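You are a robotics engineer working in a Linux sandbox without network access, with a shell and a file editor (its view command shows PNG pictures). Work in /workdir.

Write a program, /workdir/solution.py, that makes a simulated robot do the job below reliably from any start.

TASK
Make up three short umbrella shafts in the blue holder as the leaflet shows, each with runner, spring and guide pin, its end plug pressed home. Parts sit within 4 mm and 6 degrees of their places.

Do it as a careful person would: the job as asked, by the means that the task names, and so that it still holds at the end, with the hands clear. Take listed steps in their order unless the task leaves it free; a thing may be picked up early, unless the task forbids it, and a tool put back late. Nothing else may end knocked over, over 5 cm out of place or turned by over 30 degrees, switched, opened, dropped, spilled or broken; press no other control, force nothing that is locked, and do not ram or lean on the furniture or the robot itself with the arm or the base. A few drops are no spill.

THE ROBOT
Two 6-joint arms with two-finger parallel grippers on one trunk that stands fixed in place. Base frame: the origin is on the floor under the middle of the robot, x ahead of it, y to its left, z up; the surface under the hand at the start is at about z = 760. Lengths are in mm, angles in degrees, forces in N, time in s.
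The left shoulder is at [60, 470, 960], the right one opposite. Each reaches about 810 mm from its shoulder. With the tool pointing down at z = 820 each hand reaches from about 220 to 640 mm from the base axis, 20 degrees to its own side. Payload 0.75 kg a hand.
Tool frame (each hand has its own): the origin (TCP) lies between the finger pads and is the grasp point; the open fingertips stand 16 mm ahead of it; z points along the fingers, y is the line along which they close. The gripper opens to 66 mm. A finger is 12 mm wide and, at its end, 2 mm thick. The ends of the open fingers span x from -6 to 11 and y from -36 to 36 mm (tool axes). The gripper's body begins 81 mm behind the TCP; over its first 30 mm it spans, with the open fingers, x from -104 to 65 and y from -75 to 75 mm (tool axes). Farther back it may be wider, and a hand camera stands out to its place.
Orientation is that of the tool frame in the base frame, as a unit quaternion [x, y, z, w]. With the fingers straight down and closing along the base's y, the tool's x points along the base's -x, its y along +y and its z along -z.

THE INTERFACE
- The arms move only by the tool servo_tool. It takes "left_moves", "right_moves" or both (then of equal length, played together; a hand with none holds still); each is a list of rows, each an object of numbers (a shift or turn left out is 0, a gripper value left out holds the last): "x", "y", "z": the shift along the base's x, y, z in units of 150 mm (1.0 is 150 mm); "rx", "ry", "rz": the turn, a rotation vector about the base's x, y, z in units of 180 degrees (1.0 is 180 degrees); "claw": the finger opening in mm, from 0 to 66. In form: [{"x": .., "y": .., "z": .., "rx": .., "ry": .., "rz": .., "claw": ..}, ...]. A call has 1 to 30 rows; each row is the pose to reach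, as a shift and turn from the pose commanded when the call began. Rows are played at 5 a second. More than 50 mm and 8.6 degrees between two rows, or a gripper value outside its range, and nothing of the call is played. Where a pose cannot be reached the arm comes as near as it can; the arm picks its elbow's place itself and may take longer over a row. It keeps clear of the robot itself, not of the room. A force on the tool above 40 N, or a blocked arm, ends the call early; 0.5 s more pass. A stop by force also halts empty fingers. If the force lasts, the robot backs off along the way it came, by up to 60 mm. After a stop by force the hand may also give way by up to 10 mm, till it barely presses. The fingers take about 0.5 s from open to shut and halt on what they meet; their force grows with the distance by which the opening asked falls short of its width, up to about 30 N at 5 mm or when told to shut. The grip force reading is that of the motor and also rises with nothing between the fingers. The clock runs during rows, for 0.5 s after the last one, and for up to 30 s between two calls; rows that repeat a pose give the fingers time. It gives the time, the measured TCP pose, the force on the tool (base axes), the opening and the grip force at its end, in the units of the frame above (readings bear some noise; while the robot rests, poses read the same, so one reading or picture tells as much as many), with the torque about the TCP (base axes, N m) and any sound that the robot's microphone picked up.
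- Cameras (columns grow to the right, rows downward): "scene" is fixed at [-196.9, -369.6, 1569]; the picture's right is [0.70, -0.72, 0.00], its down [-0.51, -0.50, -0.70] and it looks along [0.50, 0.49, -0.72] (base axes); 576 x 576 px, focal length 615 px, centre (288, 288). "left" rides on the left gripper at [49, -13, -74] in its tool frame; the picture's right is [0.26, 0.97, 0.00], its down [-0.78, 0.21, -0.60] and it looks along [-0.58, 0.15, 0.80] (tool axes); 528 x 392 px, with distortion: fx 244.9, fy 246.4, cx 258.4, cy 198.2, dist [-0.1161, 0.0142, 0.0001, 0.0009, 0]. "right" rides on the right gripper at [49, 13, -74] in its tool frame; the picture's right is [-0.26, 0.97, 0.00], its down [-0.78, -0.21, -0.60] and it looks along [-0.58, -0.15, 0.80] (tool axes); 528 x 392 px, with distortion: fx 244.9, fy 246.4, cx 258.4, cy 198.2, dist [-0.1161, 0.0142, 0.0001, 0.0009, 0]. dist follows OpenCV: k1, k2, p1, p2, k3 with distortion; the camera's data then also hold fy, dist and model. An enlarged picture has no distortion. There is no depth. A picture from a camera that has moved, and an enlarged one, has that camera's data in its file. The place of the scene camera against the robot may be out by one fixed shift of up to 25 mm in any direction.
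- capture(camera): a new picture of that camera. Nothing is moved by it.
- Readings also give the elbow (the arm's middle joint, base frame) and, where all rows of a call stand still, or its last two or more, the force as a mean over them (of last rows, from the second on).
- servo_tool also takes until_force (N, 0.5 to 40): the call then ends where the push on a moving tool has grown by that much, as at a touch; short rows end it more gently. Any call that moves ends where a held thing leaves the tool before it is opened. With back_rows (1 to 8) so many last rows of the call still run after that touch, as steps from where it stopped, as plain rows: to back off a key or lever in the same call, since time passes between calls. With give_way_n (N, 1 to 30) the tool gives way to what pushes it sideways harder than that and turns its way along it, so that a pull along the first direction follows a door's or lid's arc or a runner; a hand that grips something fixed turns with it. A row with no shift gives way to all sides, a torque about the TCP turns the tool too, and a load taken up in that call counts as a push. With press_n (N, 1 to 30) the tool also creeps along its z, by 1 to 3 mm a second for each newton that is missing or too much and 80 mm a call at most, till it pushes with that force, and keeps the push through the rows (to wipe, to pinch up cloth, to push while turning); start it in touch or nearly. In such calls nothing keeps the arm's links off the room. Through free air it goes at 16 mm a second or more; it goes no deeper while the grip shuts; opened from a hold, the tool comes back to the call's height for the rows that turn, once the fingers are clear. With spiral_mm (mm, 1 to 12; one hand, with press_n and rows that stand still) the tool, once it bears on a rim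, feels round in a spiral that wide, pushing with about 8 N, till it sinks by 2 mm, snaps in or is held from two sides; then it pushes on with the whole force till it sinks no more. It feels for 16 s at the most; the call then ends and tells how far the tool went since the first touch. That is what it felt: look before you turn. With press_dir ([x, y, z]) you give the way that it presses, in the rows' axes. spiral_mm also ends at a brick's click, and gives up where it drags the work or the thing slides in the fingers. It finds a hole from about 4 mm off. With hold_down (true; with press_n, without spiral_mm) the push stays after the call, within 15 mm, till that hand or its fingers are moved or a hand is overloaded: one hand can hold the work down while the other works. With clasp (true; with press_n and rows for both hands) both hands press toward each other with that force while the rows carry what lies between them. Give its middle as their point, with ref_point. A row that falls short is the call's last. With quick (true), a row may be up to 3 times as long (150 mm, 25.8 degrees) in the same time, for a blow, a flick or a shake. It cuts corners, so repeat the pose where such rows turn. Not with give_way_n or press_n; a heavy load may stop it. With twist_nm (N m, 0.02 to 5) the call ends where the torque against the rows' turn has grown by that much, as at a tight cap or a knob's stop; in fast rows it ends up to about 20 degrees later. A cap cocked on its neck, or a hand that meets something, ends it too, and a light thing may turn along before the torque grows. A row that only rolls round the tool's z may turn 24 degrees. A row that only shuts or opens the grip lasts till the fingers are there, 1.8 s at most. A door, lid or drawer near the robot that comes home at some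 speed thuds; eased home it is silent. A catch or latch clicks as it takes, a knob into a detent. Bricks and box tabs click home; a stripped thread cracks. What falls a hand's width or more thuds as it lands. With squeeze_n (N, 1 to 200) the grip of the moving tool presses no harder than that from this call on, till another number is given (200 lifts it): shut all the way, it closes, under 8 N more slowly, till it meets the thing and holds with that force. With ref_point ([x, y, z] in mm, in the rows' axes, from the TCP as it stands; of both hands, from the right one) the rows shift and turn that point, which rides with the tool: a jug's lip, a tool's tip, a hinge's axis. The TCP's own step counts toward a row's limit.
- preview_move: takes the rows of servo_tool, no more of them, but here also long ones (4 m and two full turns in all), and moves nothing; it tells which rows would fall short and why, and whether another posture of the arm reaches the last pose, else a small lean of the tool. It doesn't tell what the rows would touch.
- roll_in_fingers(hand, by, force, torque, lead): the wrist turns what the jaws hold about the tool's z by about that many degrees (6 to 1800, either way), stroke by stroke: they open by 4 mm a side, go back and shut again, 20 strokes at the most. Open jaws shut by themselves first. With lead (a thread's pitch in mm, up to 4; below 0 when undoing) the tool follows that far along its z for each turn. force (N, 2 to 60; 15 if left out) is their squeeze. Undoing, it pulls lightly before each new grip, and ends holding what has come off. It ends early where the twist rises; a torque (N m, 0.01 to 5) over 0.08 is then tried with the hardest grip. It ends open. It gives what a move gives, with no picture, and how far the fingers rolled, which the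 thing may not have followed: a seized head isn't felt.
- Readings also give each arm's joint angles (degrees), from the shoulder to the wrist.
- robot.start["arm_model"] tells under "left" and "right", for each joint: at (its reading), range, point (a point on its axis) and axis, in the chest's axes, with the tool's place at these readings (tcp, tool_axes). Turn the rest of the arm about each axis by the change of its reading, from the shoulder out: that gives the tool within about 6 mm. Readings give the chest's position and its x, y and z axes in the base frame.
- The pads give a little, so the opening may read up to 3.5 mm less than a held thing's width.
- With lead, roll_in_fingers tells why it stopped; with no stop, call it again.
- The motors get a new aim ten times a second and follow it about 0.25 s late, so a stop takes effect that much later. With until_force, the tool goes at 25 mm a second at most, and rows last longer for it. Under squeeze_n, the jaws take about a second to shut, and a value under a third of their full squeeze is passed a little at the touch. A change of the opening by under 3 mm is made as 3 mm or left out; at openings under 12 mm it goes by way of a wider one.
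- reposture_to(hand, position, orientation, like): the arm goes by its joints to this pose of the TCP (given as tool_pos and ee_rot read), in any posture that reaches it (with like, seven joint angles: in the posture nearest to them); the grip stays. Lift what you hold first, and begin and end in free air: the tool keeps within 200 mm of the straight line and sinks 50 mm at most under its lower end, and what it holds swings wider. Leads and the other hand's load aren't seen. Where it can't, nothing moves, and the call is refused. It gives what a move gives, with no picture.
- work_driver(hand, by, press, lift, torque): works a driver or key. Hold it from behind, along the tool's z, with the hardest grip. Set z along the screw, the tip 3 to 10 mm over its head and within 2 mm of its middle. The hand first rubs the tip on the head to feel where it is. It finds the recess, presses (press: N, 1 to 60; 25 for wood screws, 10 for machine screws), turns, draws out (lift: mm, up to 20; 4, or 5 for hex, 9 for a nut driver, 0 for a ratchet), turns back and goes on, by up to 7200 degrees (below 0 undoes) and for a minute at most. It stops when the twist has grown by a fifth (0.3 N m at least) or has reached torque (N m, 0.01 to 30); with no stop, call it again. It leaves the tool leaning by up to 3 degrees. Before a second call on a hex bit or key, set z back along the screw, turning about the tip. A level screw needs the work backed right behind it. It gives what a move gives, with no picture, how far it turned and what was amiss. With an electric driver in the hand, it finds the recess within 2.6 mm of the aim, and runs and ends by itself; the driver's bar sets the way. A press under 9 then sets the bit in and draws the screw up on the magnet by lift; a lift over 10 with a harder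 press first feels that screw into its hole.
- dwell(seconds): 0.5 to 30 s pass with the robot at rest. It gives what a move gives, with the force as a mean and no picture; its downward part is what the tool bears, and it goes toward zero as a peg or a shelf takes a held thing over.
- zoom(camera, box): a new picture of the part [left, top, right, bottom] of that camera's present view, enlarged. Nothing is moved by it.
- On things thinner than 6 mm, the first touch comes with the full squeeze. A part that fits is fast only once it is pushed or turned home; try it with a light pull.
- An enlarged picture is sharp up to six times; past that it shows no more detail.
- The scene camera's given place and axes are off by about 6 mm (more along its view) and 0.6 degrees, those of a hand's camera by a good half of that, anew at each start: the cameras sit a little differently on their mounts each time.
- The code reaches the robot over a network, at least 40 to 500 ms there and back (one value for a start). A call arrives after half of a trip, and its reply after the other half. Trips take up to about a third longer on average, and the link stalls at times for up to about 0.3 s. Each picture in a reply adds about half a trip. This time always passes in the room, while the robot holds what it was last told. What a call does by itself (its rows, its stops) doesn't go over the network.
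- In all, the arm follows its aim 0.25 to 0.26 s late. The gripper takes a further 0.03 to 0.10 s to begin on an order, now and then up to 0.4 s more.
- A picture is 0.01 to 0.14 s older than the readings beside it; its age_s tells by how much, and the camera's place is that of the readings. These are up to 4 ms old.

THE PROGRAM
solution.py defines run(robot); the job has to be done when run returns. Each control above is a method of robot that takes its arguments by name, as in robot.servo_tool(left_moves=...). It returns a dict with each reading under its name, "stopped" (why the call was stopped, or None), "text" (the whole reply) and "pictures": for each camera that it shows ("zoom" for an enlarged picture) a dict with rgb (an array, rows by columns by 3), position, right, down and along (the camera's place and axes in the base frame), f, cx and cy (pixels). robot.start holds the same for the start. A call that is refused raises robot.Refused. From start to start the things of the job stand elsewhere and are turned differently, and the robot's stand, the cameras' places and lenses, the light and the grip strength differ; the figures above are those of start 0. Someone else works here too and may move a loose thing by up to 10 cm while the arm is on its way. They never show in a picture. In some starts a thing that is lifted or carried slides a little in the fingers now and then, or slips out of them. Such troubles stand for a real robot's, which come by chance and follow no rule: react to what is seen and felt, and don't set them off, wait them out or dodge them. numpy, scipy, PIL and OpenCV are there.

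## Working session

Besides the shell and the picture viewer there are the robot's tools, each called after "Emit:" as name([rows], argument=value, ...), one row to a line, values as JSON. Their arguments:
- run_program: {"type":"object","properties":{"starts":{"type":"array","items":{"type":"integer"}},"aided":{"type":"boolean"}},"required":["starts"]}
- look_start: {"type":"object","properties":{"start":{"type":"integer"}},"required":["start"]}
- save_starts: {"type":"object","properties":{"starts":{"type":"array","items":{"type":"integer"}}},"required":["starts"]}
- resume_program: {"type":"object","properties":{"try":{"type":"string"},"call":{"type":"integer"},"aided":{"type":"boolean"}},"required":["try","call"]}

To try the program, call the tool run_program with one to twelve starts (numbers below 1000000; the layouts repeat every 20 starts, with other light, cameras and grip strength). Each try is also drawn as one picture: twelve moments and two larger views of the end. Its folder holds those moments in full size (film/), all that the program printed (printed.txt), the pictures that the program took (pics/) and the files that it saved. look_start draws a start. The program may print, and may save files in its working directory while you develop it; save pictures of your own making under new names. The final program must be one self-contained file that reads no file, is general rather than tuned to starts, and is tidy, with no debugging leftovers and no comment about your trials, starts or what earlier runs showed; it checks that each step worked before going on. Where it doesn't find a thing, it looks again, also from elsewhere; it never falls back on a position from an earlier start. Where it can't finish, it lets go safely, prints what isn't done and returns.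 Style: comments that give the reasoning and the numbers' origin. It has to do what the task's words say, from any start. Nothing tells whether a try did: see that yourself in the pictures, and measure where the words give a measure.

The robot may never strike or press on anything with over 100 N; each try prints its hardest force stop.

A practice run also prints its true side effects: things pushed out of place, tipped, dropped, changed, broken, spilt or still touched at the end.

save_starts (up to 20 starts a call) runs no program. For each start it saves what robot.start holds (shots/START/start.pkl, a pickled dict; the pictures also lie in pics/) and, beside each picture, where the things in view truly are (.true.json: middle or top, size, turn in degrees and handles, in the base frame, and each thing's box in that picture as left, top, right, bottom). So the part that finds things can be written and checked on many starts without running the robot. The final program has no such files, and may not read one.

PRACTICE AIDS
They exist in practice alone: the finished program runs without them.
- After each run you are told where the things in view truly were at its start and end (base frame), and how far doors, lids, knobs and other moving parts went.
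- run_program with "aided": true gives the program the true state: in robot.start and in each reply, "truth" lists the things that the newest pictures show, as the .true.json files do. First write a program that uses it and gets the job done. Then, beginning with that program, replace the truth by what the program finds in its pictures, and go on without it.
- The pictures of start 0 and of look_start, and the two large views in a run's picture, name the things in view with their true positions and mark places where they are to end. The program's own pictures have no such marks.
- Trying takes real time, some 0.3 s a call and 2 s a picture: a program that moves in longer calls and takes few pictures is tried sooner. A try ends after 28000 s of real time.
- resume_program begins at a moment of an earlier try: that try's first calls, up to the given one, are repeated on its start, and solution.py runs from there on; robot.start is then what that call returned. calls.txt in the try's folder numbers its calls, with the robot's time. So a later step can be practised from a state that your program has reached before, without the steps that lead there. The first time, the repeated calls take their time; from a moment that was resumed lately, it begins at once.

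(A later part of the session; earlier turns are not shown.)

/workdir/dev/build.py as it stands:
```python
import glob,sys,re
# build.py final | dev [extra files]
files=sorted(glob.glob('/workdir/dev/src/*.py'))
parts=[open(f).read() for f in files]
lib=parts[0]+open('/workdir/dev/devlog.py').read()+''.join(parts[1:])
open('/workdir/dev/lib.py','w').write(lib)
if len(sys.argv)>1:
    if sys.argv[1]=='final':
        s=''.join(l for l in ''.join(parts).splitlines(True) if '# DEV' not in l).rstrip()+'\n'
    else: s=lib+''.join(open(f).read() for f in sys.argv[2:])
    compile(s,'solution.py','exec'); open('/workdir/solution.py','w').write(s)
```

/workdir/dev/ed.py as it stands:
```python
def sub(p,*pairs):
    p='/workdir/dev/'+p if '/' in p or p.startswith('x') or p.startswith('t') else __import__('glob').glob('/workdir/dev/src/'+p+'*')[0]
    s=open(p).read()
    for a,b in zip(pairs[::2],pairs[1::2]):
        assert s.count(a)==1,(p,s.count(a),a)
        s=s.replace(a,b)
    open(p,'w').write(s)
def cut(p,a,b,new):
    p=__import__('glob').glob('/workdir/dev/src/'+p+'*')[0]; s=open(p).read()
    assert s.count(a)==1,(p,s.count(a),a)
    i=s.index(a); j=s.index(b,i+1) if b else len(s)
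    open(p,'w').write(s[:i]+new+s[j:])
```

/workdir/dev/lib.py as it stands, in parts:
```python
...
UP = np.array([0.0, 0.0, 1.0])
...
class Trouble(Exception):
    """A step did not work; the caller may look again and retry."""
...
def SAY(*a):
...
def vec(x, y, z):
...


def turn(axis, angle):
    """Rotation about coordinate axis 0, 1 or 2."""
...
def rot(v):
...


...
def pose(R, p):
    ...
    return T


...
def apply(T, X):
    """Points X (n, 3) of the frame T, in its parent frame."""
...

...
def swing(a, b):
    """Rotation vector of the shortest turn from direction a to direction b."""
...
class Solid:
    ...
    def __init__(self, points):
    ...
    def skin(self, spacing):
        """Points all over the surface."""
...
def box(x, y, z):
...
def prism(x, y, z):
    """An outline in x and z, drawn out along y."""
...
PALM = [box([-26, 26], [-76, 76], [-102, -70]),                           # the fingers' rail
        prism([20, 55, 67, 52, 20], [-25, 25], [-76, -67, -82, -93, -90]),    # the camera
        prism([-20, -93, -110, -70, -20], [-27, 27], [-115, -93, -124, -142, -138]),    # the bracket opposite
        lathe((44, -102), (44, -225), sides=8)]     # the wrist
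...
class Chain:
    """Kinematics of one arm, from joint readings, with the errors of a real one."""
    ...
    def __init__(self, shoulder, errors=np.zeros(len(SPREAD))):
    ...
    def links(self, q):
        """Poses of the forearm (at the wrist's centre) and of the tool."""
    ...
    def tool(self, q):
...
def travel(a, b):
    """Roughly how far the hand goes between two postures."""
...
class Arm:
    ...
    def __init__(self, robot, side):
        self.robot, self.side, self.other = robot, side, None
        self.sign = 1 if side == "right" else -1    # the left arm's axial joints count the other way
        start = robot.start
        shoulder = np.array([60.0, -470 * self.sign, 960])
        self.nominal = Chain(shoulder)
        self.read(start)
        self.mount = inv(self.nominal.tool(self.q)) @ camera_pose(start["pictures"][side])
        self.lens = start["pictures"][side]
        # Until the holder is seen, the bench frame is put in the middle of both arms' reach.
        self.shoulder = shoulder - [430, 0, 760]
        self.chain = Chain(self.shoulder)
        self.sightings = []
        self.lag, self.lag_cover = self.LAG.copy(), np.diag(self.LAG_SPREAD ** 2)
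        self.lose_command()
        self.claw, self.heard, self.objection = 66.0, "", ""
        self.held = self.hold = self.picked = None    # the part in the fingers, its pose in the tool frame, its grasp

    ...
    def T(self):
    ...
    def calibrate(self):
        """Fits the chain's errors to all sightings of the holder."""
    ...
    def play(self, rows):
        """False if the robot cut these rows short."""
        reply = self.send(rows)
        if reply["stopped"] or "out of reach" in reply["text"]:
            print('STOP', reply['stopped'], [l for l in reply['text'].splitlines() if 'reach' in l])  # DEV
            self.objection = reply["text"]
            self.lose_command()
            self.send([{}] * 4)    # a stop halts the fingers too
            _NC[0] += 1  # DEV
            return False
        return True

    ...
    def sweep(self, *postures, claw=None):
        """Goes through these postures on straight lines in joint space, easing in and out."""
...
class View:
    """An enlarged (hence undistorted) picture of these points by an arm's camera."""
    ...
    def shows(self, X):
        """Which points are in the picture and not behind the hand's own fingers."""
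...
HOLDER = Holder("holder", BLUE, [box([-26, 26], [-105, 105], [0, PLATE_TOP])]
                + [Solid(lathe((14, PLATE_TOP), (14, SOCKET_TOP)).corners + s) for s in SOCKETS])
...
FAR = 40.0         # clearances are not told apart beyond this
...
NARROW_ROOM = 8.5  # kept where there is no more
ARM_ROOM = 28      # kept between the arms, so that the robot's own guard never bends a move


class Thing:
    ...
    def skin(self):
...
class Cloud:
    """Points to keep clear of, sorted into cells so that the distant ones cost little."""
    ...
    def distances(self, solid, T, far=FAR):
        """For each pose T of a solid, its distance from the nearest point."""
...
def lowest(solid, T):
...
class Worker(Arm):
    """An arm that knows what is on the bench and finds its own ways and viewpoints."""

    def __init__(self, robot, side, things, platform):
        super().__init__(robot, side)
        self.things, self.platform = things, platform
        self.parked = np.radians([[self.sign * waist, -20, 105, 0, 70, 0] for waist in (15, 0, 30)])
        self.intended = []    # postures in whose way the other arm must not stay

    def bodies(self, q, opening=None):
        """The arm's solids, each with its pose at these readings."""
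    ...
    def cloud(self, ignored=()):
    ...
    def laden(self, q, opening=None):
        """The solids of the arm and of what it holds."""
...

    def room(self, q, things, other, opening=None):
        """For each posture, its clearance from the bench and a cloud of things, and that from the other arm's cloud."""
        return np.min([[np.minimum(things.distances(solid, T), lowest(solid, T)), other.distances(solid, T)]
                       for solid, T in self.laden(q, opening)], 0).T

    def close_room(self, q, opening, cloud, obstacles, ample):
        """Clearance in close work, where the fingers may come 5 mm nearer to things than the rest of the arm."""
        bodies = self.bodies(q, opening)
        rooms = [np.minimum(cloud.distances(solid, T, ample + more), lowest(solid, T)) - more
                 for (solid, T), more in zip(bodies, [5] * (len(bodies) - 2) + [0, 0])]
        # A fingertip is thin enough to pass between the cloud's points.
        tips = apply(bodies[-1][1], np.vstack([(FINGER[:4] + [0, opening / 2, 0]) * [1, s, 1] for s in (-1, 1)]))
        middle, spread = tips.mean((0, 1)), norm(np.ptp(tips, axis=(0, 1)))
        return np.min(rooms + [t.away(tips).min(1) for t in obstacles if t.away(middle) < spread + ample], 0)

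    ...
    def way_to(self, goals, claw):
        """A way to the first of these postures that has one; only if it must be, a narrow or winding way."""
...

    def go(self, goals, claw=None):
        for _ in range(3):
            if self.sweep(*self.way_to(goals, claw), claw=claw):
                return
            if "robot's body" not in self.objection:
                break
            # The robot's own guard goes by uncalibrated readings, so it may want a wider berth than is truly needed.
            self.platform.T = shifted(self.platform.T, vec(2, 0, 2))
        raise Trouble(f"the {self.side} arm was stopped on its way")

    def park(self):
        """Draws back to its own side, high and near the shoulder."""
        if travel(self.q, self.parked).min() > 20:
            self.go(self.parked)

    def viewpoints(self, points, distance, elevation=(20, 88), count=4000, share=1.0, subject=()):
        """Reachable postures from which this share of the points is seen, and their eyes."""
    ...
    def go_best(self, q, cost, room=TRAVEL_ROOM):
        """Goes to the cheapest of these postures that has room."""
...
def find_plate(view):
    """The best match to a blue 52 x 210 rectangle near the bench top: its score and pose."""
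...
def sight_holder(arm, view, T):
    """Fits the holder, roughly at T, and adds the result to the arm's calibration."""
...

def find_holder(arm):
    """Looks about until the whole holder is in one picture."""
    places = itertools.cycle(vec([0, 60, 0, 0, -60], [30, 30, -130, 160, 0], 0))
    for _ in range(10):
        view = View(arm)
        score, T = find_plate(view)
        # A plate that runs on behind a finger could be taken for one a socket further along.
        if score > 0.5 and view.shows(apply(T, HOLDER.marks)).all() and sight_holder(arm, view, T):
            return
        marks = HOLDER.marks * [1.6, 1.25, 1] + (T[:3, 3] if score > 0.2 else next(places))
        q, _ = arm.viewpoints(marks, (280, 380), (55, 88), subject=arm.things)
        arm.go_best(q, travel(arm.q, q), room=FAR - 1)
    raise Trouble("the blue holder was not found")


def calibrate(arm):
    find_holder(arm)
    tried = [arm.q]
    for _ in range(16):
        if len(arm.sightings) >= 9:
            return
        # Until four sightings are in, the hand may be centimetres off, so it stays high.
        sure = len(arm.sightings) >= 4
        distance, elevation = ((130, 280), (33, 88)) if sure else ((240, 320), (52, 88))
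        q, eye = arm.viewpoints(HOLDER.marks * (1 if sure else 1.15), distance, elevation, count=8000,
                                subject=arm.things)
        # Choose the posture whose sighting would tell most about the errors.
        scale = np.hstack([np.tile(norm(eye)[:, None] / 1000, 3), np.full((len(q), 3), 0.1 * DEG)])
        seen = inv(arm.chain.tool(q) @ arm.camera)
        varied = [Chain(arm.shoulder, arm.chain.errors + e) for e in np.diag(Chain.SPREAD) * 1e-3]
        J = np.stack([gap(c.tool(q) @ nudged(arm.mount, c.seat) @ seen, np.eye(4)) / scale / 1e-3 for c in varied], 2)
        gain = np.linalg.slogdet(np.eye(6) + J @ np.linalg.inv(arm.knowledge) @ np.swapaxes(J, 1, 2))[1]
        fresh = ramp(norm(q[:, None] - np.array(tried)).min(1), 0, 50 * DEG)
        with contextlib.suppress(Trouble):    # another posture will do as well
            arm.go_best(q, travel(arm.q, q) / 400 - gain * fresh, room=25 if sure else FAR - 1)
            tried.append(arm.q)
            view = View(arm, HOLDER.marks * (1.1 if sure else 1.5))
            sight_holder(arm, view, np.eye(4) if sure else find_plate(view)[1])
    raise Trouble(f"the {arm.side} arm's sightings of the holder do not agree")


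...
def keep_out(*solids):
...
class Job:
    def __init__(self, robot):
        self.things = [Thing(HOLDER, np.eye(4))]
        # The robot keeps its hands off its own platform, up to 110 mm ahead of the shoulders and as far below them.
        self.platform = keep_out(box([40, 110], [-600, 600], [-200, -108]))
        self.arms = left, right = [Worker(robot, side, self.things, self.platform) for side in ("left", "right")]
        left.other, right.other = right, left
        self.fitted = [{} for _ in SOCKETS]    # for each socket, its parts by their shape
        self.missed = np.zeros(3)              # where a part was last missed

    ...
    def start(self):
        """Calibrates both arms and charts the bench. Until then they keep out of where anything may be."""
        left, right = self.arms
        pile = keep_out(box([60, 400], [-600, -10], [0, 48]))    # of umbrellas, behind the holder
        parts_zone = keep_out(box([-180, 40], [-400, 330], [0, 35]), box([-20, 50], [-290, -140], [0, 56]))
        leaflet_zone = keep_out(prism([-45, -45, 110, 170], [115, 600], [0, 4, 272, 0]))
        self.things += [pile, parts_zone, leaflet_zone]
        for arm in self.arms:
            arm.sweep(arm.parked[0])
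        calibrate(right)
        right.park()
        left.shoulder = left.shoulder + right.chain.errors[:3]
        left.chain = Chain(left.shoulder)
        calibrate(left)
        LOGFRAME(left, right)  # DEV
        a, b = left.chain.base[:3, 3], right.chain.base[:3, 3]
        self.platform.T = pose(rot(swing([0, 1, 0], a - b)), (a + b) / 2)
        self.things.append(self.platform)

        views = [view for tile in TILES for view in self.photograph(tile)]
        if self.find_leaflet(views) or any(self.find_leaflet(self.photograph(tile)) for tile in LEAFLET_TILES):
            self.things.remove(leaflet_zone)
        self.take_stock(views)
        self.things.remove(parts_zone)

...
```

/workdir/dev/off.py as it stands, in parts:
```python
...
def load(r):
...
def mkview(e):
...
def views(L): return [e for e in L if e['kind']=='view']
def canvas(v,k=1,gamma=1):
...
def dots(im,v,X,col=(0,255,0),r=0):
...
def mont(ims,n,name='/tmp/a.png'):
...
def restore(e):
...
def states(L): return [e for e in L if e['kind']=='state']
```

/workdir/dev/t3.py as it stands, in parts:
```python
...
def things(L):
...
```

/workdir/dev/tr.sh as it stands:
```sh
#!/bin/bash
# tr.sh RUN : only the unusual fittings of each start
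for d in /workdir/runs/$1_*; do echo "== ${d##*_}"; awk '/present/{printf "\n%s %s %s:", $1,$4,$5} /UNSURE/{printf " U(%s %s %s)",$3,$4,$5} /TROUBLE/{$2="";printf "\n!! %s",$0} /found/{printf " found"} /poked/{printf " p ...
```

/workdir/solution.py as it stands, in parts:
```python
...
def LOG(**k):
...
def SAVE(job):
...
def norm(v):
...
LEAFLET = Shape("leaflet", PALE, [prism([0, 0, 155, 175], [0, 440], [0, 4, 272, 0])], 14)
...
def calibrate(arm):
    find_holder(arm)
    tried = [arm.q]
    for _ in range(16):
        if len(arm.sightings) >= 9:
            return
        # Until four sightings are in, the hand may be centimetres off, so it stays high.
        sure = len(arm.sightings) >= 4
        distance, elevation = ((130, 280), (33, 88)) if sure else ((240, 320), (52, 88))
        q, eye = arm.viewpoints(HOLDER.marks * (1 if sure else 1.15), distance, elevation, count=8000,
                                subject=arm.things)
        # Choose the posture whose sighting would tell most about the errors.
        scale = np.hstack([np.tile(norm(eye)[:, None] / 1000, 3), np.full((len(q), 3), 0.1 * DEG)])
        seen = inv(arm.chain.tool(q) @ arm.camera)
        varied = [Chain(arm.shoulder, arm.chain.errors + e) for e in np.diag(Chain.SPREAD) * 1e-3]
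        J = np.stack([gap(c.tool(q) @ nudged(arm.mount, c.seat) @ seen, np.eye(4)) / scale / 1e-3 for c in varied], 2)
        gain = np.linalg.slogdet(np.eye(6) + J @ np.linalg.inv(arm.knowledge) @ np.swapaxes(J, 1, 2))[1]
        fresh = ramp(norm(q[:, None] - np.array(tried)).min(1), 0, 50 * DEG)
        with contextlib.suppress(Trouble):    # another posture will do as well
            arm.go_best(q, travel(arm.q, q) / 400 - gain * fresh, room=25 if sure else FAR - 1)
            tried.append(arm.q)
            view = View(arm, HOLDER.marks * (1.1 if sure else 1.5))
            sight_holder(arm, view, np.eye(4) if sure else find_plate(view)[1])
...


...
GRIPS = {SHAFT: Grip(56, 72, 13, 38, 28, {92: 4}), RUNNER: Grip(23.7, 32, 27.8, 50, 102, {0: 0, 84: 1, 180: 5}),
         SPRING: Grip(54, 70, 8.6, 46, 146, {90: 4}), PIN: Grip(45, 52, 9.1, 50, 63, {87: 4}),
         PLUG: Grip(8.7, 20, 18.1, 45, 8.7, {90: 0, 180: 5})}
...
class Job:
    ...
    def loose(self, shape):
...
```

```bash
cd /workdir/dev; ./tr.sh 028; cat > t31.py <<'E'
from off import *
ims=[]
for r in ('28_74','28_75'):
    L=load(r); V=views(L)
    for e in L:
        if e['kind']=='holder': print(r,'holder',e['view'],e['T'][:3,3],e['share'])
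        if e['kind']=='calib': print(r,'calib',e['side'],e['misfit'],e['errors'][:3])
    for e in V[-2:]:
        v=mkview(e); s,T=find_plate(v); print(r,e['id'],e['side'],np.degrees(e['q']),s,T[:3,3],v.shows(apply(T,HOLDER.marks)))
        ims.append(dots(canvas(v,1),v,apply(T,HOLDER.marks),r=2))
mont(ims,3)
E
python3 t31.py
```

```text
== start64
118 shaft 0: p-2.8 p-5.4 l-27.5 R0.82@-27.5
240 runner 0: p-6.1 p-4.0 l-30.8 l-43.5 l-57.1 l-72.3 l-86.6 l-100.0 R0.69@-101.4
356 runner 2: p-6.7 l-23.6 p-23.3 p-23.7 p-23.8 p-23.9 p-24.0 p-30.7 l-30.9 R0.67@-102.0
634 guide pin: shift 8.2 p-5.5 l-28.7 l-38.4 R0.39@-44.9
== start65
150 shaft 1: p-3.4 p-6.6 l-27.4 R0.78@-27.4
199 shaft 2: p-2.9 p-5.4 l-27.4 R0.91@-27.6
== start68
94 shaft 0: p-2.0 p-2.2 p-1.7 p-4.2 l-26.8 R0.83@-27.6
264 runner 1: p-7.5 l-23.6 p-28.0 l-45.6 l-62.0 l-76.2 l-93.8 l-101.5 R0.73@-101.5
== start69
135 shaft 1: p-3.0 p-6.3 l-27.9 R0.83@-27.7
!! 210  TROUBLE the runner is not where it was last seen found
228 runner 0: p-6.4 l-23.2 p-28.2 l-42.4 l-56.6 l-72.7 l-87.8 l-100.0 R0.73@-101.3
332 runner 2: p-5.0 l-23.7 p-24.1 p-24.5 p-24.4 p-27.8 l-42.8 l-57.8 l-72.1 l-86.3 l-100.8 R0.74@-101.6
!! 634  TROUBLE the right arm was stopped with the end plug
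== start71
160 shaft 0: p-2.8 p-2.3 p-2.0 p-9.1 l-27.7 R0.77@-27.5
!! 223  TROUBLE the shaft slipped out of the fingers found
== start72
113 end plug: shift 6.1
135 end plug: shift 3.3
!! 743  TROUBLE the fingers did not close on the end plug
!! 764  TROUBLE the left arm was stopped with the end plug
== start73
139 shaft 0: p-3.4 p-2.7 p-1.9 p-2.2 p-2.7 p-2.3 p-7.4 l-27.9 R0.75@-27.2
368 runner 2: p-4.0 l-24.1 p-24.1 p-24.4 p-29.7 l-30.4 R0.79@-102.0
550 guide pin: p-6.2 l-16.9 p-21.7 l-27.1 l-39.6 R0.96@-43.8 p-44.3 l-43.7 R0.15@-44.7
611 guide pin: p-4.5 l-17.6 p-23.0 l-37.2 R0.08@-45.0
== start74
== start75
== start76
198 runner 0: p-3.2 p-6.0 l-31.4 l-45.6 l-59.9 l-74.5 l-90.1 l-101.4 R0.68@-101.5
520 guide pin: p-4.7 l-18.0 p-23.4 l-36.3 R0.14@-46.3
== start78
!! 101  TROUBLE the shaft slipped out of the fingers found
118 shaft 0: p-2.2 p-5.4 l-25.2 R0.71@-27.4
175 shaft 1: p-2.8 p-2.3 p-5.7 l-26.3 R0.91@-27.3
220 shaft 2: p-2.9 p-3.2 p-5.9 l-26.8 R0.90@-27.5
467 spring 2: shift 8.3 p-0.6 p-3.1 l-27.0 l-43.7 l-52.5 R0.30@-103.2
560 guide pin: p-5.1 l-18.3 p-21.5 l-28.7 l-37.4 R0.21@-46.1
== start79
117 end plug: shift 5.7
310 runner 2: p-4.8 l-24.4 p-23.8 p-24.4 p-24.4 p-24.6 p-25.0 p-21.5 p-29.2 l-43.9 l-57.0 l-71.2 l-86.0 l-100.3 R0.63@-101.6
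586 guide pin: p-2.9 l-17.7 p-23.9 l-36.7 R0.20@-44.6
!! 706  TROUBLE the end plug is no longer where it was
!! 711  TROUBLE the end plug is not where it was last seen found
729 end plug: shift 3.1
28_74 0 right [ 15.   -19.67 104.99  -0.4   69.85   0.1 ] 0.50010365 [ 76. 142. -36.] [ True  True  True  True False  True  True  True  True  True  True  True  True]
28_75 holder 0 [ 39.99 -41.49   5.24] 0.8530050117674977
28_75 calib right [1.56] [-21.6   77.26  11.26]
28_75 holder 1 [  2.53 -12.65  21.39] 0.9582913898057924
28_75 calib right [4.89 0.56] [-41.32  72.3    1.89]
28_75 holder 2 [-5.71  3.89  4.34] 0.9105927966889797
28_75 calib right [5.46 1.69 1.44] [-42.07  75.47   2.29]
28_75 holder 3 [ 3.74 -0.54 -1.75] 0.8453671792931742
28_75 calib right [5.87 2.31 1.73 2.23] [-37.81  73.08   5.4 ]
28_75 holder 4 [0.93 0.91 1.17] 0.7177810688242962
28_75 calib right [6.26 3.38 1.36 2.63 1.5 ] [-36.48  73.56   4.51]
28_75 holder 5 [-1.52  0.55 -0.01] 0.7798522626034718
28_75 calib right [6.8  3.97 1.42 2.21 1.86 2.5 ] [-33.18  71.68   3.59]
28_75 holder 6 [-0.01  0.45  0.56] 0.9484024641059491
28_75 calib right [6.53 3.34 2.04 2.54 2.07 2.15 4.41] [-34.8   71.36   2.66]
28_75 holder 7 [-0.22 -0.15 -0.04] 0.9402389456409823
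28_75 calib right [6.61 3.33 2.26 2.37 2.46 2.13 4.26 1.97] [-34.66  71.33   2.03]
28_75 holder 8 [-0.07 -0.49  0.04] 0.793660910142458
28_75 calib right [6.76 3.39 1.98 2.62 2.45 2.33 4.14 1.92 3.39] [-35.25  71.21   2.07]
28_75 8 right [46.21 29.68 93.89 -1.48 29.4  23.32] 0.6478224 [-2.  0.  0.] [ True  True  True  True  True  True  True  True  True  True  True  True  True]
28_75 9 left [-15.28 -19.92 105.25   0.41  69.88  -0.5 ] 0.54566157 [ 72. -92. -24.] [False  True  True  True  True  True  True  True  True  True  True  True  True]
```

View /tmp/a.png

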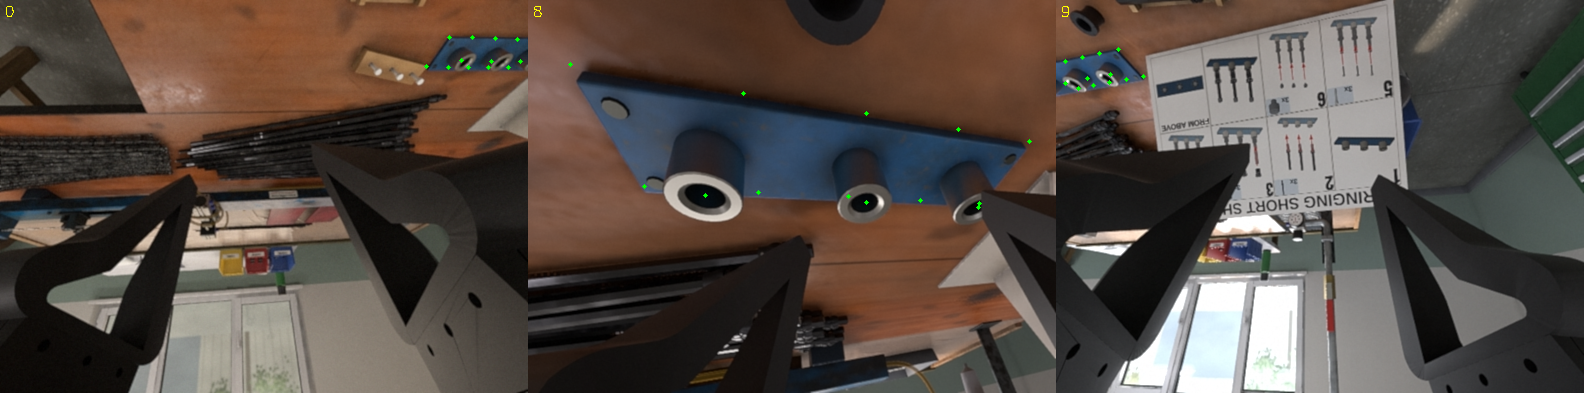

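```bash
cd /workdir/dev; cat > t30.py <<'E'
from off import *
r,lo,hi=sys.argv[1],int(sys.argv[2]),int(sys.argv[3])
L=load(r)
S=[s for s in states(L) if s['call']>=lo][0]
job=restore(S)
plat=[t for t in job.things if t.shape.name=='keep-out'][-1]
for e in L:
    if e['kind']=='move' and lo<=e['call']<=hi:
        a=job.arms[e['side']=='right']; 
        def nom(q):
            f,T=a.nominal.links(q); X=np.vstack([apply(T,s.corners) for s in PALM]); X=X[X[:,2]<855]
            return X[X[:,0].argmin()] if len(X) else None
        print(e['call'],e['side'],'want',np.degrees(e['path'][-1]).round(1),'got',np.degrees(e['q']).round(1), e['reply'][e['side']+'_tool_pos'], e['T'][:3,3].round(1), e['reply'][e['side']+'_force'],'room %.1f'%min(Cloud([plat.skin()]).distances(s,T[None])[0] for s,T in a.bodies(e['q'],28)),nom(e['q']),e['claw'])
for t in job.things: print(t.shape.name,t.middle)
E
python3 t30.py 28_72 722 772; grep -A22 "^69[0-9].*rest" /workdir/runs/028_start72/say.txt | cut -c1-150
```

```text
722 right want [ 15. -20. 105.   0.  70.   0.] got [ 14.9 -20.1 105.2   0.3  69.7   0. ] [385.2, -382.5, 1107.3] [ -27.8 -310.6  353.3] [4.5, 1.7, 3.3] room 40.0 None 28.1
723 right want [ 15. -20. 105.   0.  70.   0.] got [ 14.9 -20.1 105.2   0.3  69.8   0. ] [385.2, -382.5, 1107.3] [ -27.8 -310.6  353.3] [2.8, 1.5, 0.4] room 40.0 None 28.1
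724 left want [-74.3  53.5  61.6  42.1  78.5  64.2] got [-69.3  47.2  65.4  38.1  78.   58.9] [355.5, 29.0, 847.0] [-54.  111.6  83.5] [-3.5, 10.6, 1.7] room 40.0 None 28.1
725 left want [-74.3  53.5  61.6  42.1  78.5  64.2] got [-74.   53.2  61.8  41.9  78.4  64.3] [329.3, 3.8, 815.9] [-78.8  87.5  52.4] [0.2, -1.3, -0.3] room 14.3 [170.84 -48.49 834.77] 28.1
728 left want [-74.5  56.9  60.8  43.   77.4  62.5] got [-74.1  53.3  61.8  42.   78.2  64. ] [329.0, 2.6, 815.6] [-79.1  86.3  52.1] [-0.1, -1.3, 1.2] room 13.7 [170.45 -49.48 834.43] 28.1
730 left want [-74.5  57.8  60.6  43.1  76.8  62.1] got [-74.1  53.3  61.8  42.   78.2  64. ] [329.0, 2.6, 815.6] [-79.1  86.3  52.1] [-0.1, -1.1, 1.7] room 13.7 [170.45 -49.48 834.43] 28.1
732 left want [-74.1  56.8  61.8  42.   75.7  64. ] got [-74.1  53.3  61.8  42.   78.2  64. ] [329.0, 2.6, 815.6] [-79.1  86.3  52.1] [0.9, -1.8, 1.4] room 13.7 [170.45 -49.48 834.43] 28.1
734 left want [-74.1  56.9  61.8  42.   75.7  64. ] got [-74.1  53.3  61.8  42.   78.2  64. ] [329.0, 2.6, 815.6] [-79.1  86.3  52.1] [-0.5, -1.1, 0.7] room 13.7 [170.45 -49.48 834.43] 28.1
736 left want [-74.1  56.9  61.8  42.   75.6  64. ] got [-74.1  53.3  61.8  42.   78.2  64. ] [329.0, 2.6, 815.6] [-79.1  86.3  52.1] [-0.2, -1.2, 0.4] room 13.7 [170.45 -49.48 834.43] 28.1
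738 left want [-74.1  57.   61.8  42.   75.5  64. ] got [-74.1  53.3  61.8  42.   78.2  64. ] [329.0, 2.6, 815.6] [-79.1  86.3  52.1] [0.2, -1.5, 0.6] room 13.7 [170.45 -49.48 834.43] 28.1
740 left want [-74.1  57.1  61.8  42.   75.4  64. ] got [-74.1  53.3  61.8  42.   78.2  64. ] [329.0, 2.6, 815.6] [-79.1  86.3  52.1] [-0.3, -0.5, 0.4] room 13.7 [170.45 -49.48 834.43] 28.1
741 left want [-74.1  53.3  61.6  42.   78.6  64. ] got [-74.1  53.3  61.6  42.   78.6  64. ] [328.9, 3.0, 816.2] [-79.2  86.7  52.7] [-2.8, 11.5, 1.5] room 13.6 [170.51 -49.68 834.6 ] 0.0
742 left want [-74.1  53.3  61.6  42.   78.4  64.1] got [-74.1  53.3  61.6  42.   78.4  64.1] [329.0, 2.5, 816.2] [-79.1  86.2  52.7] [0.2, 1.6, 1.1] room 13.4 [170.5  -49.77 834.86] 28.1
743 left want [-74.1  50.1  61.   41.6  81.5  66.5] got [-74.3  50.6  60.9  41.4  81.7  66.7] [327.0, 3.4, 845.7] [-81.3  86.7  81.8] [-1.5, 4.5, -1.7] room 14.5 [198.19 -33.87 852.62] 28.1
744 left want [-72.1  47.2  61.2  19.7  80.4  62.2] got [-72.2  47.9  61.3  19.7  80.4  62.4] [280.9, -1.5, 832.8] [-129.2   78.7   72. ] [0.9, -1.8, -2.1] room 32.4 None 28.1
746 left want [-57.4  23.6 107.2 -16.4  26.7  58.9] got [-57.3  23.7 107.6 -16.3  26.6  59.1] [296.7, 54.0, 830.4] [-110.3  131.3   71.5] [0.8, -0.5, -0.4] room 40.0 None 28.1
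748 left want [-72.9  51.3  63.5  37.6  75.3  66.2] got [-72.9  51.3  63.4  37.7  75.4  66.4] [327.1, 2.0, 815.4] [-81.4  85.1  52.3] [2.6, -6.9, -1.0] room 12.5 [170.08 -47.58 848.5 ] 28.1
751 left want [-72.8  54.   63.5  37.7  73.2  65.1] got [-72.9  52.4  63.7  37.8  75.2  66.2] [326.2, 5.6, 804.3] [-82.4  88.8  41.4] [-1.1, 3.1, 2.2] room 11.6 [169.36 -44.69 837.17] 28.1
753 left want [-72.8  54.9  63.4  37.8  72.5  64.7] got [-72.8  55.2  63.5  38.2  72.5  64.6] [327.3, 3.9, 777.8] [-81.1  87.4  15.3] [-4.9, 12.8, 7.6] room 11.4 [170.24 -45.23 811.22] 28.1
755 left want [-72.8  54.8  63.5  37.9  72.5  64.6] got [-72.8  55.2  63.5  38.2  72.5  64.6] [327.2, 4.1, 777.8] [-81.2  87.6  15.3] [-2.6, 5.9, 5.1] room 11.4 [170.2  -45.17 811.34] 28.1
757 left want [-72.8  54.8  63.5  37.7  72.5  64.6] got [-72.8  55.2  63.5  38.2  72.5  64.6] [327.2, 4.1, 777.9] [-81.2  87.6  15.4] [-2.9, 6.1, 4.1] room 11.3 [170.2  -45.18 811.43] 28.1
759 left want [-72.8  54.7  63.5  37.6  72.5  64.6] got [-72.8  55.2  63.2  37.9  72.6  64.5] [327.3, 2.8, 778.7] [-81.1  86.2  16.2] [-2.5, 9.5, 2.6] room 12.5 [170.58 -46.98 812.92] 28.1
760 left want [-72.8  54.9  63.2  37.9  72.6  64.5] got [-72.7  55.2  63.2  37.8  72.1  64.4] [327.5, 1.4, 778.3] [-80.9  84.8  15.8] [-0.3, -2.0, -2.0] room 12.7 [170.78 -47.91 813.2 ] 28.1
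761 left want [-72.7  54.8  63.2  37.8  72.6  64.4] got [-72.7  55.2  63.2  37.7  72.2  64.1] [327.1, 1.7, 778.4] [-81.3  85.   15.9] [1.4, -4.8, -1.8] room 12.8 [170.7  -48.5  813.43] 28.1
762 left want [-72.7  55.2  63.2  37.7  72.2  64.1] got [-72.7  55.2  63.2  37.7  72.2  64.1] [327.1, 1.8, 778.4] [-81.3  85.1  15.9] [1.2, -2.0, -0.2] room 12.8 [170.71 -48.45 813.42] 0.0
764 left want [-72.7  51.6  63.3  37.1  75.2  66.2] got [-72.7  55.2  63.2  37.7  72.3  64.1] [327.1, 1.9, 778.4] [-81.3  85.3  15.9] [-0.6, 1.1, -0.5] room 12.7 [170.71 -48.41 813.37] 0.0
765 left want [-72.7  55.2  63.2  37.7  72.3  64.1] got [-72.7  55.2  63.2  37.7  72.3  64.1] [327.1, 1.9, 778.4] [-81.3  85.3  15.9] [0.0, 0.4, -0.1] room 12.7 [170.71 -48.41 813.37] 0.0
766 left want [-71.7  51.4  63.7  35.6  78.1  61.9] got [-71.6  51.2  64.1  35.5  77.9  61.6] [329.1, 19.8, 811.6] [-80.3 102.4  49. ] [0.5, -1.0, -1.2] room 19.4 [180.29 -49.58 846.91] 0.0
767 left want [-71.7  54.3  63.7  35.9  75.7  60.3] got [-71.7  54.1  63.6  35.9  76.   60.5] [329.0, 18.5, 786.4] [-80.3 101.4  24.1] [-1.7, 4.4, -0.3] room 22.9 [179.8  -50.12 821.53] 0.0
768 left want [-71.7  55.2  63.6  36.   75.   59.8] got [-71.8  55.1  63.5  36.2  75.1  59.8] [328.8, 17.3, 777.7] [-80.4 100.3  15.5] [0.2, -1.6, 1.5] room 14.6 [179.26 -50.72 812.55] 0.0
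769 left want [-71.8  55.1  63.5  36.3  74.9  59.9] got [-71.8  55.1  63.5  36.3  74.9  59.9] [329.2, 16.2, 777.9] [-79.9  99.3  15.7] [1.6, -2.7, 1.4] room 14.7 [179.27 -50.95 812.79] 28.1
770 left want [-71.8  51.5  63.5  35.9  77.9  61.9] got [-71.8  51.6  63.1  35.6  78.   62.1] [329.0, 15.2, 812.5] [-80.3  97.8  49.8] [0.0, 1.0, -1.8] room 17.1 [179.38 -52.42 847.79] 28.1
771 left want [-67.4  49.6  55.8  14.5  82.7  54.2] got [-67.3  49.7  55.6  14.3  82.6  54.2] [309.8, -1.2, 837.7] [-101.    77.6   77.6] [3.4, -8.4, -0.5] room 40.0 None 28.1
holder [ 0.  0. 18.]
keep-out [ 0.  0. 24.]
keep-out [-352.35   70.37  147.02]
leaflet [-31.03 151.34 136.06]
rest [-108.76  239.23   11.  ]
end plug [-71.87  91.13   9.49]
block [  -3.89 -233.45   12.  ]
rest [ -89.17 -188.41   11.  ]
block [-140.79   -1.32    8.  ]
shaft [  0. -70.  83.]
shaft [ 0.  0. 83.]
shaft [ 0. 70. 83.]
runner [  0. -70.  72.]
runner [ 0.  0. 72.]
runner [ 0. 70. 72.]
end plug [  0.  -70.  160.3]
end plug [  0.    0.  160.3]
694 1581s    rest v202 81/72 0.77 66.7 -8.5
701 1595s present end plug 2 [-113.0,-98.5,9.2] [-1.0,0.2,0.0] 4.6 right
701 1604s   shift 1.5
721 1648s present end plug 2 [-72.2,91.4,9.3] [-0.8,-0.5,0.0] 1.0 left
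743 1670s TROUBLE the fingers did not close on the end plug
747 1678s present end plug 2 [-71.8,91.6,9.3] [-0.8,-0.5,-0.0] 1.0 left
764 1695s TROUBLE the left arm was stopped with the end plug
774 1713s present end plug 2 [-70.4,106.3,9.6] [-0.8,-0.6,-0.0] 0.9 left
787 1741s    v216 85/68 76/100 moved [-0.6,0.1,0.2] [-0.3,-1.4] mouth [0.1,-0.3] off [-0.1,-0.3] 18.6
790 1745s    v218 88/65 81/93 moved [0.0,-0.1,-0.2] [0.1,0.1] mouth [-0.1,0.0] off [-1.0,-0.1] 4.8
792 1748s    settled [0.3,-0.1] 3.1 aim [0.0,0.0]
793 1749s    poked [0.1,0.5] -4.9
795 1751s    v220 74/68 72/97 moved [-0.0,0.9,-0.1] [-0.2,0.4] mouth [0.1,0.3] off [-0.1,1.1] -5.0
796 1754s    push 5 [0.2,0.8] -7.7 [-1.4,2.3,2.0] 16.3 
797 1757s    push 10 [0.2,0.1] -8.0 [-0.8,2.1,5.7] 16.3 
798 1759s    push 15 [0.2,0.1] -8.1 [-0.5,0.7,11.2] 16.3 
799 1762s    push 20 [1.2,0.9] -8.0 [-0.5,3.0,12.3] 16.3 
800 1764s    push 25 [0.0,-0.3] -8.2 [-0.4,1.7,15.4] 16.3 
801 1767s    push 30 [0.3,-0.4] -9.3 [0.4,1.0,17.7] 16.3 snap
802 1769s    push 35 [0.5,-0.5] -11.0 [0.9,0.2,19.7] 16.3 snap
807 1776s    rest v222 80/100 0.90 84.5 -8.5
810 1783s END
```

```bash
cd /workdir/dev; sleep 20; python3 t30.py 28_69 624 640 | cut -c1-260
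```

```text
624 right want [ 74.5  17.9 118.1 -50.9  41.8  84.7] got [ 74.4  17.9 118.2 -50.9  41.8  84.7] [267.3, -112.7, 845.4] [-198.8 -147.9   84.7] [1.9, 2.6, -1.5] room 17.9 None 23.1
626 right want [ 74.1  53.3  63.5 -34.4  92.3 -44.9] got [ 74.   53.3  63.5 -34.4  92.7 -44.8] [295.3, -57.6, 813.7] [-172.6  -90.4   51.1] [-2.6, -10.7, 1.7] room 15.0 [174.46  58.49 825.07] 28.1
627 right want [ 74.1  53.3  63.5 -34.4  92.3 -44.9] got [ 74.   53.3  63.4 -34.6  92.6 -44.8] [295.9, -57.0, 813.9] [-172.   -89.9   51.3] [0.8, 1.8, -1.1] room 15.2 [174.78  58.79 824.98] 28.1
629 right want [ 74.2  56.4  62.9 -34.6  90.6 -43.6] got [ 74.3  56.5  62.9 -34.7  90.5 -43.4] [294.5, -55.8, 786.6] [-173.7  -88.6   24. ] [2.8, 5.4, -2.2] room 10.8 [172.62  59.26 797.29] 28.1
630 right want [ 74.2  57.4  62.7 -34.6  90.  -43.3] got [ 74.3  57.2  62.6 -34.7  90.3 -43.3] [294.7, -55.7, 781.2] [-173.6  -88.5   18.7] [-1.7, -7.1, 0.1] room 8.6 [172.71  59.24 791.75] 28.1
631 right want [ 74.3  57.5  62.6 -34.7  90.3 -43.3] got [ 74.3  57.4  62.6 -34.6  90.5 -43.3] [294.0, -57.1, 780.2] [-174.2  -89.9   17.6] [-0.4, -3.5, 0.0] room 9.1 [172.28  58.19 790.06] 28.1
632 right want [ 74.3  57.4  62.4 -34.7  90.7 -43.4] got [ 74.3  57.4  62.4 -34.7  90.7 -43.4] [294.2, -56.5, 781.2] [-174.   -89.3   18.6] [-0.5, -1.4, -0.4] room 8.4 [172.49  58.81 790.9 ] 0.0
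634 right want [ 74.3  53.6  62.8 -34.7  93.6 -45.1] got [ 74.4  57.4  62.4 -34.7  91.  -43.3] [293.4, -57.0, 781.8] [-174.9  -89.8   19.2] [2.4, 9.6, -4.1] room 8.2 [171.94  58.64 791.03] 0.0
635 right want [ 74.4  57.4  62.4 -34.7  91.  -43.3] got [ 74.4  57.4  62.4 -34.7  91.  -43.3] [293.4, -57.0, 781.8] [-174.9  -89.8   19.2] [3.2, 8.8, -3.5] room 8.2 [171.94  58.64 791.03] 0.0
636 right want [38.6 38.1 93.  43.7 62.  58.7] got [52.7 38.8 82.8 16.5 78.9 29.2] [272.8, -98.4, 819.1] [-191.3 -123.6   65.4] [6.7, 8.8, -2.8] room 40.0 None 0.0
637 right want [38.6 38.1 93.  43.7 62.  58.7] got [38.9 37.5 92.6 42.8 62.5 59.8] [332.1, -96.2, 810.0] [-124.2 -123.4   58.5] [-0.2, 0.1, 0.0] room 40.0 [ 322.25 -194.3   850.52] 0.0
638 right want [38.6 41.6 92.9 45.1 59.8 55.8] got [38.5 41.  93.1 45.2 60.1 55.7] [330.8, -97.3, 781.9] [-124.8 -124.4   30.1] [2.4, 1.4, -0.3] room 40.0 [ 292.83 -166.83  853.2 ] 0.0
639 right want [38.6 42.7 92.7 45.6 59.2 55. ] got [38.7 42.3 93.  45.7 59.  54.7] [329.8, -96.6, 771.0] [-125.6 -123.6   19. ] [-1.4, 0.0, 0.0] room 40.0 [ 291.68 -166.09  842.21] 0.0
640 right want [38.7 42.3 93.  45.6 59.  54.8] got [38.7 42.3 93.  45.6 59.  54.8] [329.8, -97.0, 770.8] [-125.7 -124.    18.8] [-1.9, -0.6, -1.2] room 40.0 [ 291.72 -166.36  842.16] 28.1
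holder [ 0.  0. 18.]
keep-out [ 0.  0. 24.]
keep-out [-410.5   -30.8   147.88]
leaflet [-14.34 144.6  136.1 ]
rest [-93.34 248.85  11.  ]
end plug [-140.39    0.26   19.3 ]
end plug [-147.44  106.88    9.52]
end plug [-131.88 -116.09    9.19]
block [   4.81 -242.3    12.  ]
rest [-100.2  -222.36   11.  ]
block [-138.53    0.31    8.  ]
shaft [  0. -70.  83.]
shaft [ 0.  0. 83.]
shaft [ 0. 70. 83.]
runner [  0. -70.  72.]
runner [ 0.  0. 72.]
runner [ 0. 70. 72.]
```

```bash
cd /workdir/dev; cat > t32.py <<'E'
from off import *
th=np.linspace(0,np.pi/2,10); N=vec(np.cos(th),0,np.sin(th))
out=[]
for d in sorted(glob.glob('/workdir/runs/*/log.pkl')):
    r=d.split('/')[-2]; r=r[:3]+'_'+r.split('start')[1]
    try: L=load(r)
    except Exception as x: print(r,x); continue
    for e in L:
        if e['kind']=='move' and 'path' in e and 'reply' in e:
            ch=Chain(np.array([60.,470 if e['side']=='left' else -470,960]))
            stop="robot's body" in e['reply']['text']
            q=np.array([e['q']]); 
            if not e.get('touching'): q=np.vstack([q,e['path']])
            T=ch.tool(q)
            for k,s in enumerate(PALM):
                sep=((apply(T,s.corners)-[171,0,852])@N.T).min(1); i=sep.max(1).argmin()
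                if sep[i].max()<8: out.append((sep[i].argmax()*10,round(sep[i].max(),1),k,r,e.get('call'),i))
pickle.dump(out,open('/tmp/guard.pkl','wb'))
seen=set()
for o in sorted(out):
    if (o[0],o[2],o[3]) not in seen: seen.add((o[0],o[2],o[3])); print(*o)
E
python3 t32.py; grep -B3 -A3 STOP /workdir/runs/016_start27/printed.txt | cut -c1-200 | head
```

```text
STOP None ["left hand out of reach, approached as far as the arm can: row 24 (row 24: the arm would meet the robot's body; short by 3.0 mm and 1.0 degrees)"]
END 262 NoWay('no free way for the left arm')Traceback (most recent call last):
  File "/workdir/dev/t32.py", line 9, in <module>
    if e['kind']=='move' and 'path' in e and 'reply' in e:
       ~^^^^^^^^
TypeError: list indices must be integers or slices, not str
```

```bash
cd /workdir/dev; sed -i "s/if e\['kind'\]=='move' and/if isinstance(e,dict) and e.get('kind')=='move' and/" t32.py; python3 t32.py
```

```text
0 -11.9 2 016_27 142 28
0 -2.3 2 028_72 728 6
0 -2.0 2 015_25 108 2
0 -1.6 2 027_61 810 20
0 0.9 2 028_69 634 0
0 5.0 0 027_66 364 0
0 6.4 0 028_79 190 6
0 6.6 2 027_77 700 0
0 6.7 0 028_65 661 0
0 6.7 0 028_69 634 0
0 6.8 0 027_67 473 5
0 7.1 0 027_61 744 0
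0 7.2 0 028_68 419 0
10 6.6 2 027_77 701 0
10 6.8 0 028_68 418 2
30 7.6 2 027_77 699 0
60 -1.4 2 016_27 143 1
```

```bash
cd /workdir/dev; python3 - <<'E'
from ed import *
sub('20','''self.claw, self.heard, self.objection = 66.0, "", ""''','''self.claw, self.heard = 66.0, ""''','''            self.objection = reply["text"]
''','')
cut('40','    def go(self, goals','    def park(self)','''    def go(self, goals, claw=None):
        if not self.sweep(*self.way_to(goals, claw), claw=claw):
            raise Trouble(f"the {self.side} arm was stopped on its way")

''')
sub('40','''    def __init__(self, robot, side, things, platform):
        super().__init__(robot, side)
        self.things, self.platform = things, platform
''','''    def __init__(self, robot, side, things):
        super().__init__(robot, side)
        self.things = things
''','''ARM_ROOM = 28      # kept between the arms, so that the robot's own guard never bends a move
''','''ARM_ROOM = 28      # kept between the arms, so that the robot's own guard never bends a move
GUARD_EDGE = np.array([171, 0, 852])    # base frame; behind and below it, that guard keeps a hand off the platform
''','''    def room(self, q, things, other, opening=None):
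        """For each posture, its clearance from the bench and a cloud of things, and that from the other arm's cloud."""
        return np.min([[np.minimum(things.distances(solid, T), lowest(solid, T)), other.distances(solid, T)]
                       for solid, T in self.laden(q, opening)], 0).T
''','''    def guard_room(self, q):
        """Clearance from the platform as the guard reckons it: by uncalibrated readings, which can be 15 mm off."""
        T, outward = self.nominal.tool(q), turn(1, np.linspace(0, np.pi / 2, 7)) @ UP
        return np.min([((apply(T, solid.corners) - GUARD_EDGE) @ outward.T).min(-2).max(-1) for solid in PALM], 0)

    def room(self, q, things, other, opening=None):
        """For each posture, its clearance from the bench and a cloud of things, and that from the other arm's cloud."""
        own, mutual = np.min([[np.minimum(things.distances(solid, T), lowest(solid, T)), other.distances(solid, T)]
                              for solid, T in self.laden(q, opening)], 0)
        return np.c_[np.minimum(own, self.guard_room(q)), mutual]
''','''        # A fingertip is thin enough to pass between the cloud's points.
''','''        rooms.append(self.guard_room(q) - 5)
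        # A fingertip is thin enough to pass between the cloud's points.
''')
sub('70','''        # The robot keeps its hands off its own platform, up to 110 mm ahead of the shoulders and as far below them.
        self.platform = keep_out(box([40, 110], [-600, 600], [-200, -108]))
        self.arms = left, right = [Worker(robot, side, self.things, self.platform) for side in ("left", "right")]
''','''        self.arms = left, right = [Worker(robot, side, self.things) for side in ("left", "right")]
''','''        a, b = left.chain.base[:3, 3], right.chain.base[:3, 3]
        self.platform.T = pose(rot(swing([0, 1, 0], a - b)), (a + b) / 2)
        self.things.append(self.platform)
''','''        # The robot's platform, with a margin, reaches 110 mm ahead of the shoulders and up to as far below them.
        platform = keep_out(box([40, 110], [-600, 600], [-200, -108]))
        a, b = left.chain.base[:3, 3], right.chain.base[:3, 3]
        platform.T = pose(rot(swing([0, 1, 0], a - b)), (a + b) / 2)
        self.things.append(platform)
''')
cut('45','def find_holder(arm)','def calibrate(arm)','''def find_holder(arm):
    """Looks about until the whole holder is in one picture."""
    places = itertools.cycle(vec([0, 60, 0, 0, -60], [30, 30, -130, 160, 0], 0))
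    for attempt in range(15):
        view = View(arm)
        score, T = find_plate(view)
        SAY('plate', arm.side, score * 10, T[:3, 3])  # DEV
        # A plate that runs on behind a finger could be taken for one a socket further along.
        if score > 0.5 and view.shows(apply(T, HOLDER.marks)).all() and sight_holder(arm, view, T):
            return
        # A glimpse is followed up twice at most. It tells the distance badly, so its place may be out of reach.
        place = T[:3, 3] * [1, 1, 0] if score > 0.2 and attempt % 3 < 2 else next(places)
        for share in (1, 0.7, 0.4, 0):
            marks = HOLDER.marks * [1.6, 1.25, 1] + share * place
            q, _ = arm.viewpoints(marks, (280, 380), (52, 88), count=8000, subject=arm.things)
            with contextlib.suppress(Trouble):
                arm.go_best(q, travel(arm.q, q), room=FAR - 1)
                break
    raise Trouble("the blue holder was not found")


''')
E
cat > t33.py <<'E'
from off import *
class R:
    start=pickle.load(open('/workdir/shots/0/start.pkl','rb'))
job=Job(R)
job.things+=[keep_out(box([60, 400], [-600, -10], [0, 48])),keep_out(box([-180, 40], [-400, 330], [0, 35]), box([-20, 50], [-290, -140], [0, 56])),keep_out(prism([-45, -45, 110, 170], [115, 600], [0, 4, 272, 0]))]
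for a in job.arms: a.q=a.parked[0]
def count(a,marks,d,e,room):
    q,_=a.viewpoints(marks,d,e,count=8000,subject=a.things)
    if not len(q): return '0/0'
    r=a.room(q,a.cloud(),a.other.skin(a.other.q)); return '%d/%d'%(np.all(r>[room,ARM_ROOM],1).sum(),len(q))
a=job.arms[1]
print('right, unknown frame')
for x in (-60,0,40,80,120):
    print(x,[count(a,HOLDER.marks*[1.6,1.25,1]+[x,y,0],(280,380),(52,88),FAR-1) for y in (-160,-80,0,80,130,180)])
for a in job.arms:
  print(a.side)
  for x in (362,412,462,512,562):
    row=[]
    for y in (-170,-120,-70,-20,30,80,130,180):
        for b in job.arms: b.chain=Chain(np.array([60.-x,-470*b.sign-y,200]))
        row.append(' '.join([count(a,HOLDER.marks*[1.6,1.25,1],(280,380),(52,88),FAR-1),count(a,HOLDER.marks*1.15,(240,320),(52,88),FAR-1)]))
    print(x,row)
E
python3 t33.py
```

```text
right, unknown frame
-60 ['949/949', '679/679', '372/372', '178/178', '88/88', '20/20']
0 ['749/749', '495/495', '292/292', '129/129', '45/45', '7/7']
40 ['700/700', '449/449', '225/225', '69/69', '21/21', '3/3']
80 ['529/529', '326/326', '137/137', '46/46', '8/8', '0/0']
120 ['385/385', '244/244', '97/97', '19/19', '0/0', '0/0']
left
362 ['55/57 22/28', '97/103 86/104', '181/195 205/229', '335/354 338/384', '439/468 504/586', '630/674 679/778', '745/783 799/924', '855/898 906/1063']
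412 ['20/21 11/15', '57/62 53/64', '142/156 131/147', '249/257 258/281', '394/411 403/445', '511/530 582/672', '656/690 736/825', '803/846 850/969']
462 ['7/7 2/2', '35/37 14/16', '79/82 84/94', '176/181 190/214', '279/283 315/342', '412/426 411/469', '505/520 623/699', '642/659 734/809']
512 ['1/1 0/0', '13/13 4/4', '59/59 28/28', '133/139 114/127', '222/225 208/228', '323/324 339/371', '443/451 462/496', '481/494 590/620']
562 ['0/0 0/0', '1/1 0/0', '22/22 4/4', '69/69 48/49', '115/116 118/124', '234/234 221/236', '317/320 353/373', '396/400 419/437']
right
362 ['963/989 946/1078', '822/834 932/1007', '651/652 741/749', '488/488 562/562', '307/307 394/394', '181/181 181/181', '87/87 89/89', '34/34 26/26']
412 ['872/879 898/963', '705/705 838/851', '564/564 626/626', '407/407 458/458', '263/263 275/275', '128/128 131/131', '61/61 44/44', '12/12 5/5']
462 ['713/713 756/768', '584/584 637/637', '449/449 481/481', '281/281 322/322', '184/184 175/175', '92/92 67/67', '24/24 17/17', '2/2 2/2']
512 ['550/550 611/611', '427/427 489/489', '319/319 315/315', '205/205 209/209', '105/105 92/92', '30/30 30/30', '8/8 1/1', '0/0 1/1']
562 ['444/444 427/427', '309/309 323/323', '221/221 227/227', '128/128 97/97', '55/55 37/37', '12/12 4/4', '0/0 0/0', '0/0 0/0']
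```

```bash
cd /workdir/dev; python3 - <<'E'
from ed import *
sub('45','(280, 380), (52, 88), count=8000','(280, 380), (48, 88), count=8000','''    for _ in range(16):
        if len(arm.sightings) >= 9''','''    for attempt in range(20):
        if len(arm.sightings) >= 9''','((240, 320), (52, 88))','((240, 320), (52 - attempt, 88))')
E
cat build.py; cat > startonly.py <<'E'


def run(robot):
    LOG(kind='start', start={k: v for k, v in robot.start.items() if k != 'pictures'})
    job = Job(robot)
    try:
        job.start()
    except Trouble as t:
        print('FAILED', t); return
    SAVE(job)
    L, R = job.arms
    a, b = L.chain.base[:3, 3], R.chain.base[:3, 3]
    Rz = turn(2, np.arctan2(-(a - b)[0], (a - b)[1])); W = pose(Rz, ((a + b) / 2) * [1, 1, 0] - Rz @ [60, 0, 760])
    out = []
    for s in GRIPS:
        true = [apply(W, [t['centre']])[0] for t in robot.start['truth'] if t['name'].endswith(s.name) and 'umbrella' not in t['name']]
        out.append('%s %d/%d %s' % (s.name, len(job.loose(s)), len(true), [int(min([norm(p.middle - t) for t in true] + [999])) for p in job.loose(s)]))
    print('; '.join(out), 'leaflet', any(t.shape is LEAFLET for t in job.things), 'misfit', [round(float(a.calibrate().max()), 1) for a in job.arms])
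E
python3 build.py dev startonly.py; tail -5 /workdir/solution.py | cut -c1-100
```

```text
import glob,sys,re
# build.py final | dev [extra files]
files=sorted(glob.glob('/workdir/dev/src/*.py'))
parts=[open(f).read() for f in files]
lib=parts[0]+open('/workdir/dev/devlog.py').read()+''.join(parts[1:])
open('/workdir/dev/lib.py','w').write(lib)
if len(sys.argv)>1:
    if sys.argv[1]=='final':
        s=''.join(l for l in ''.join(parts).splitlines(True) if '# DEV' not in l).rstrip()+'\n'
    else: s=lib+''.join(open(f).read() for f in sys.argv[2:])
    compile(s,'solution.py','exec'); open('/workdir/solution.py','w').write(s)
    out = []
    for s in GRIPS:
        true = [apply(W, [t['centre']])[0] for t in robot.start['truth'] if t['name'].endswith(s.nam
        out.append('%s %d/%d %s' % (s.name, len(job.loose(s)), len(true), [int(min([norm(p.middle - 
    print('; '.join(out), 'leaflet', any(t.shape is LEAFLET for t in job.things), 'misfit', [round(f
```

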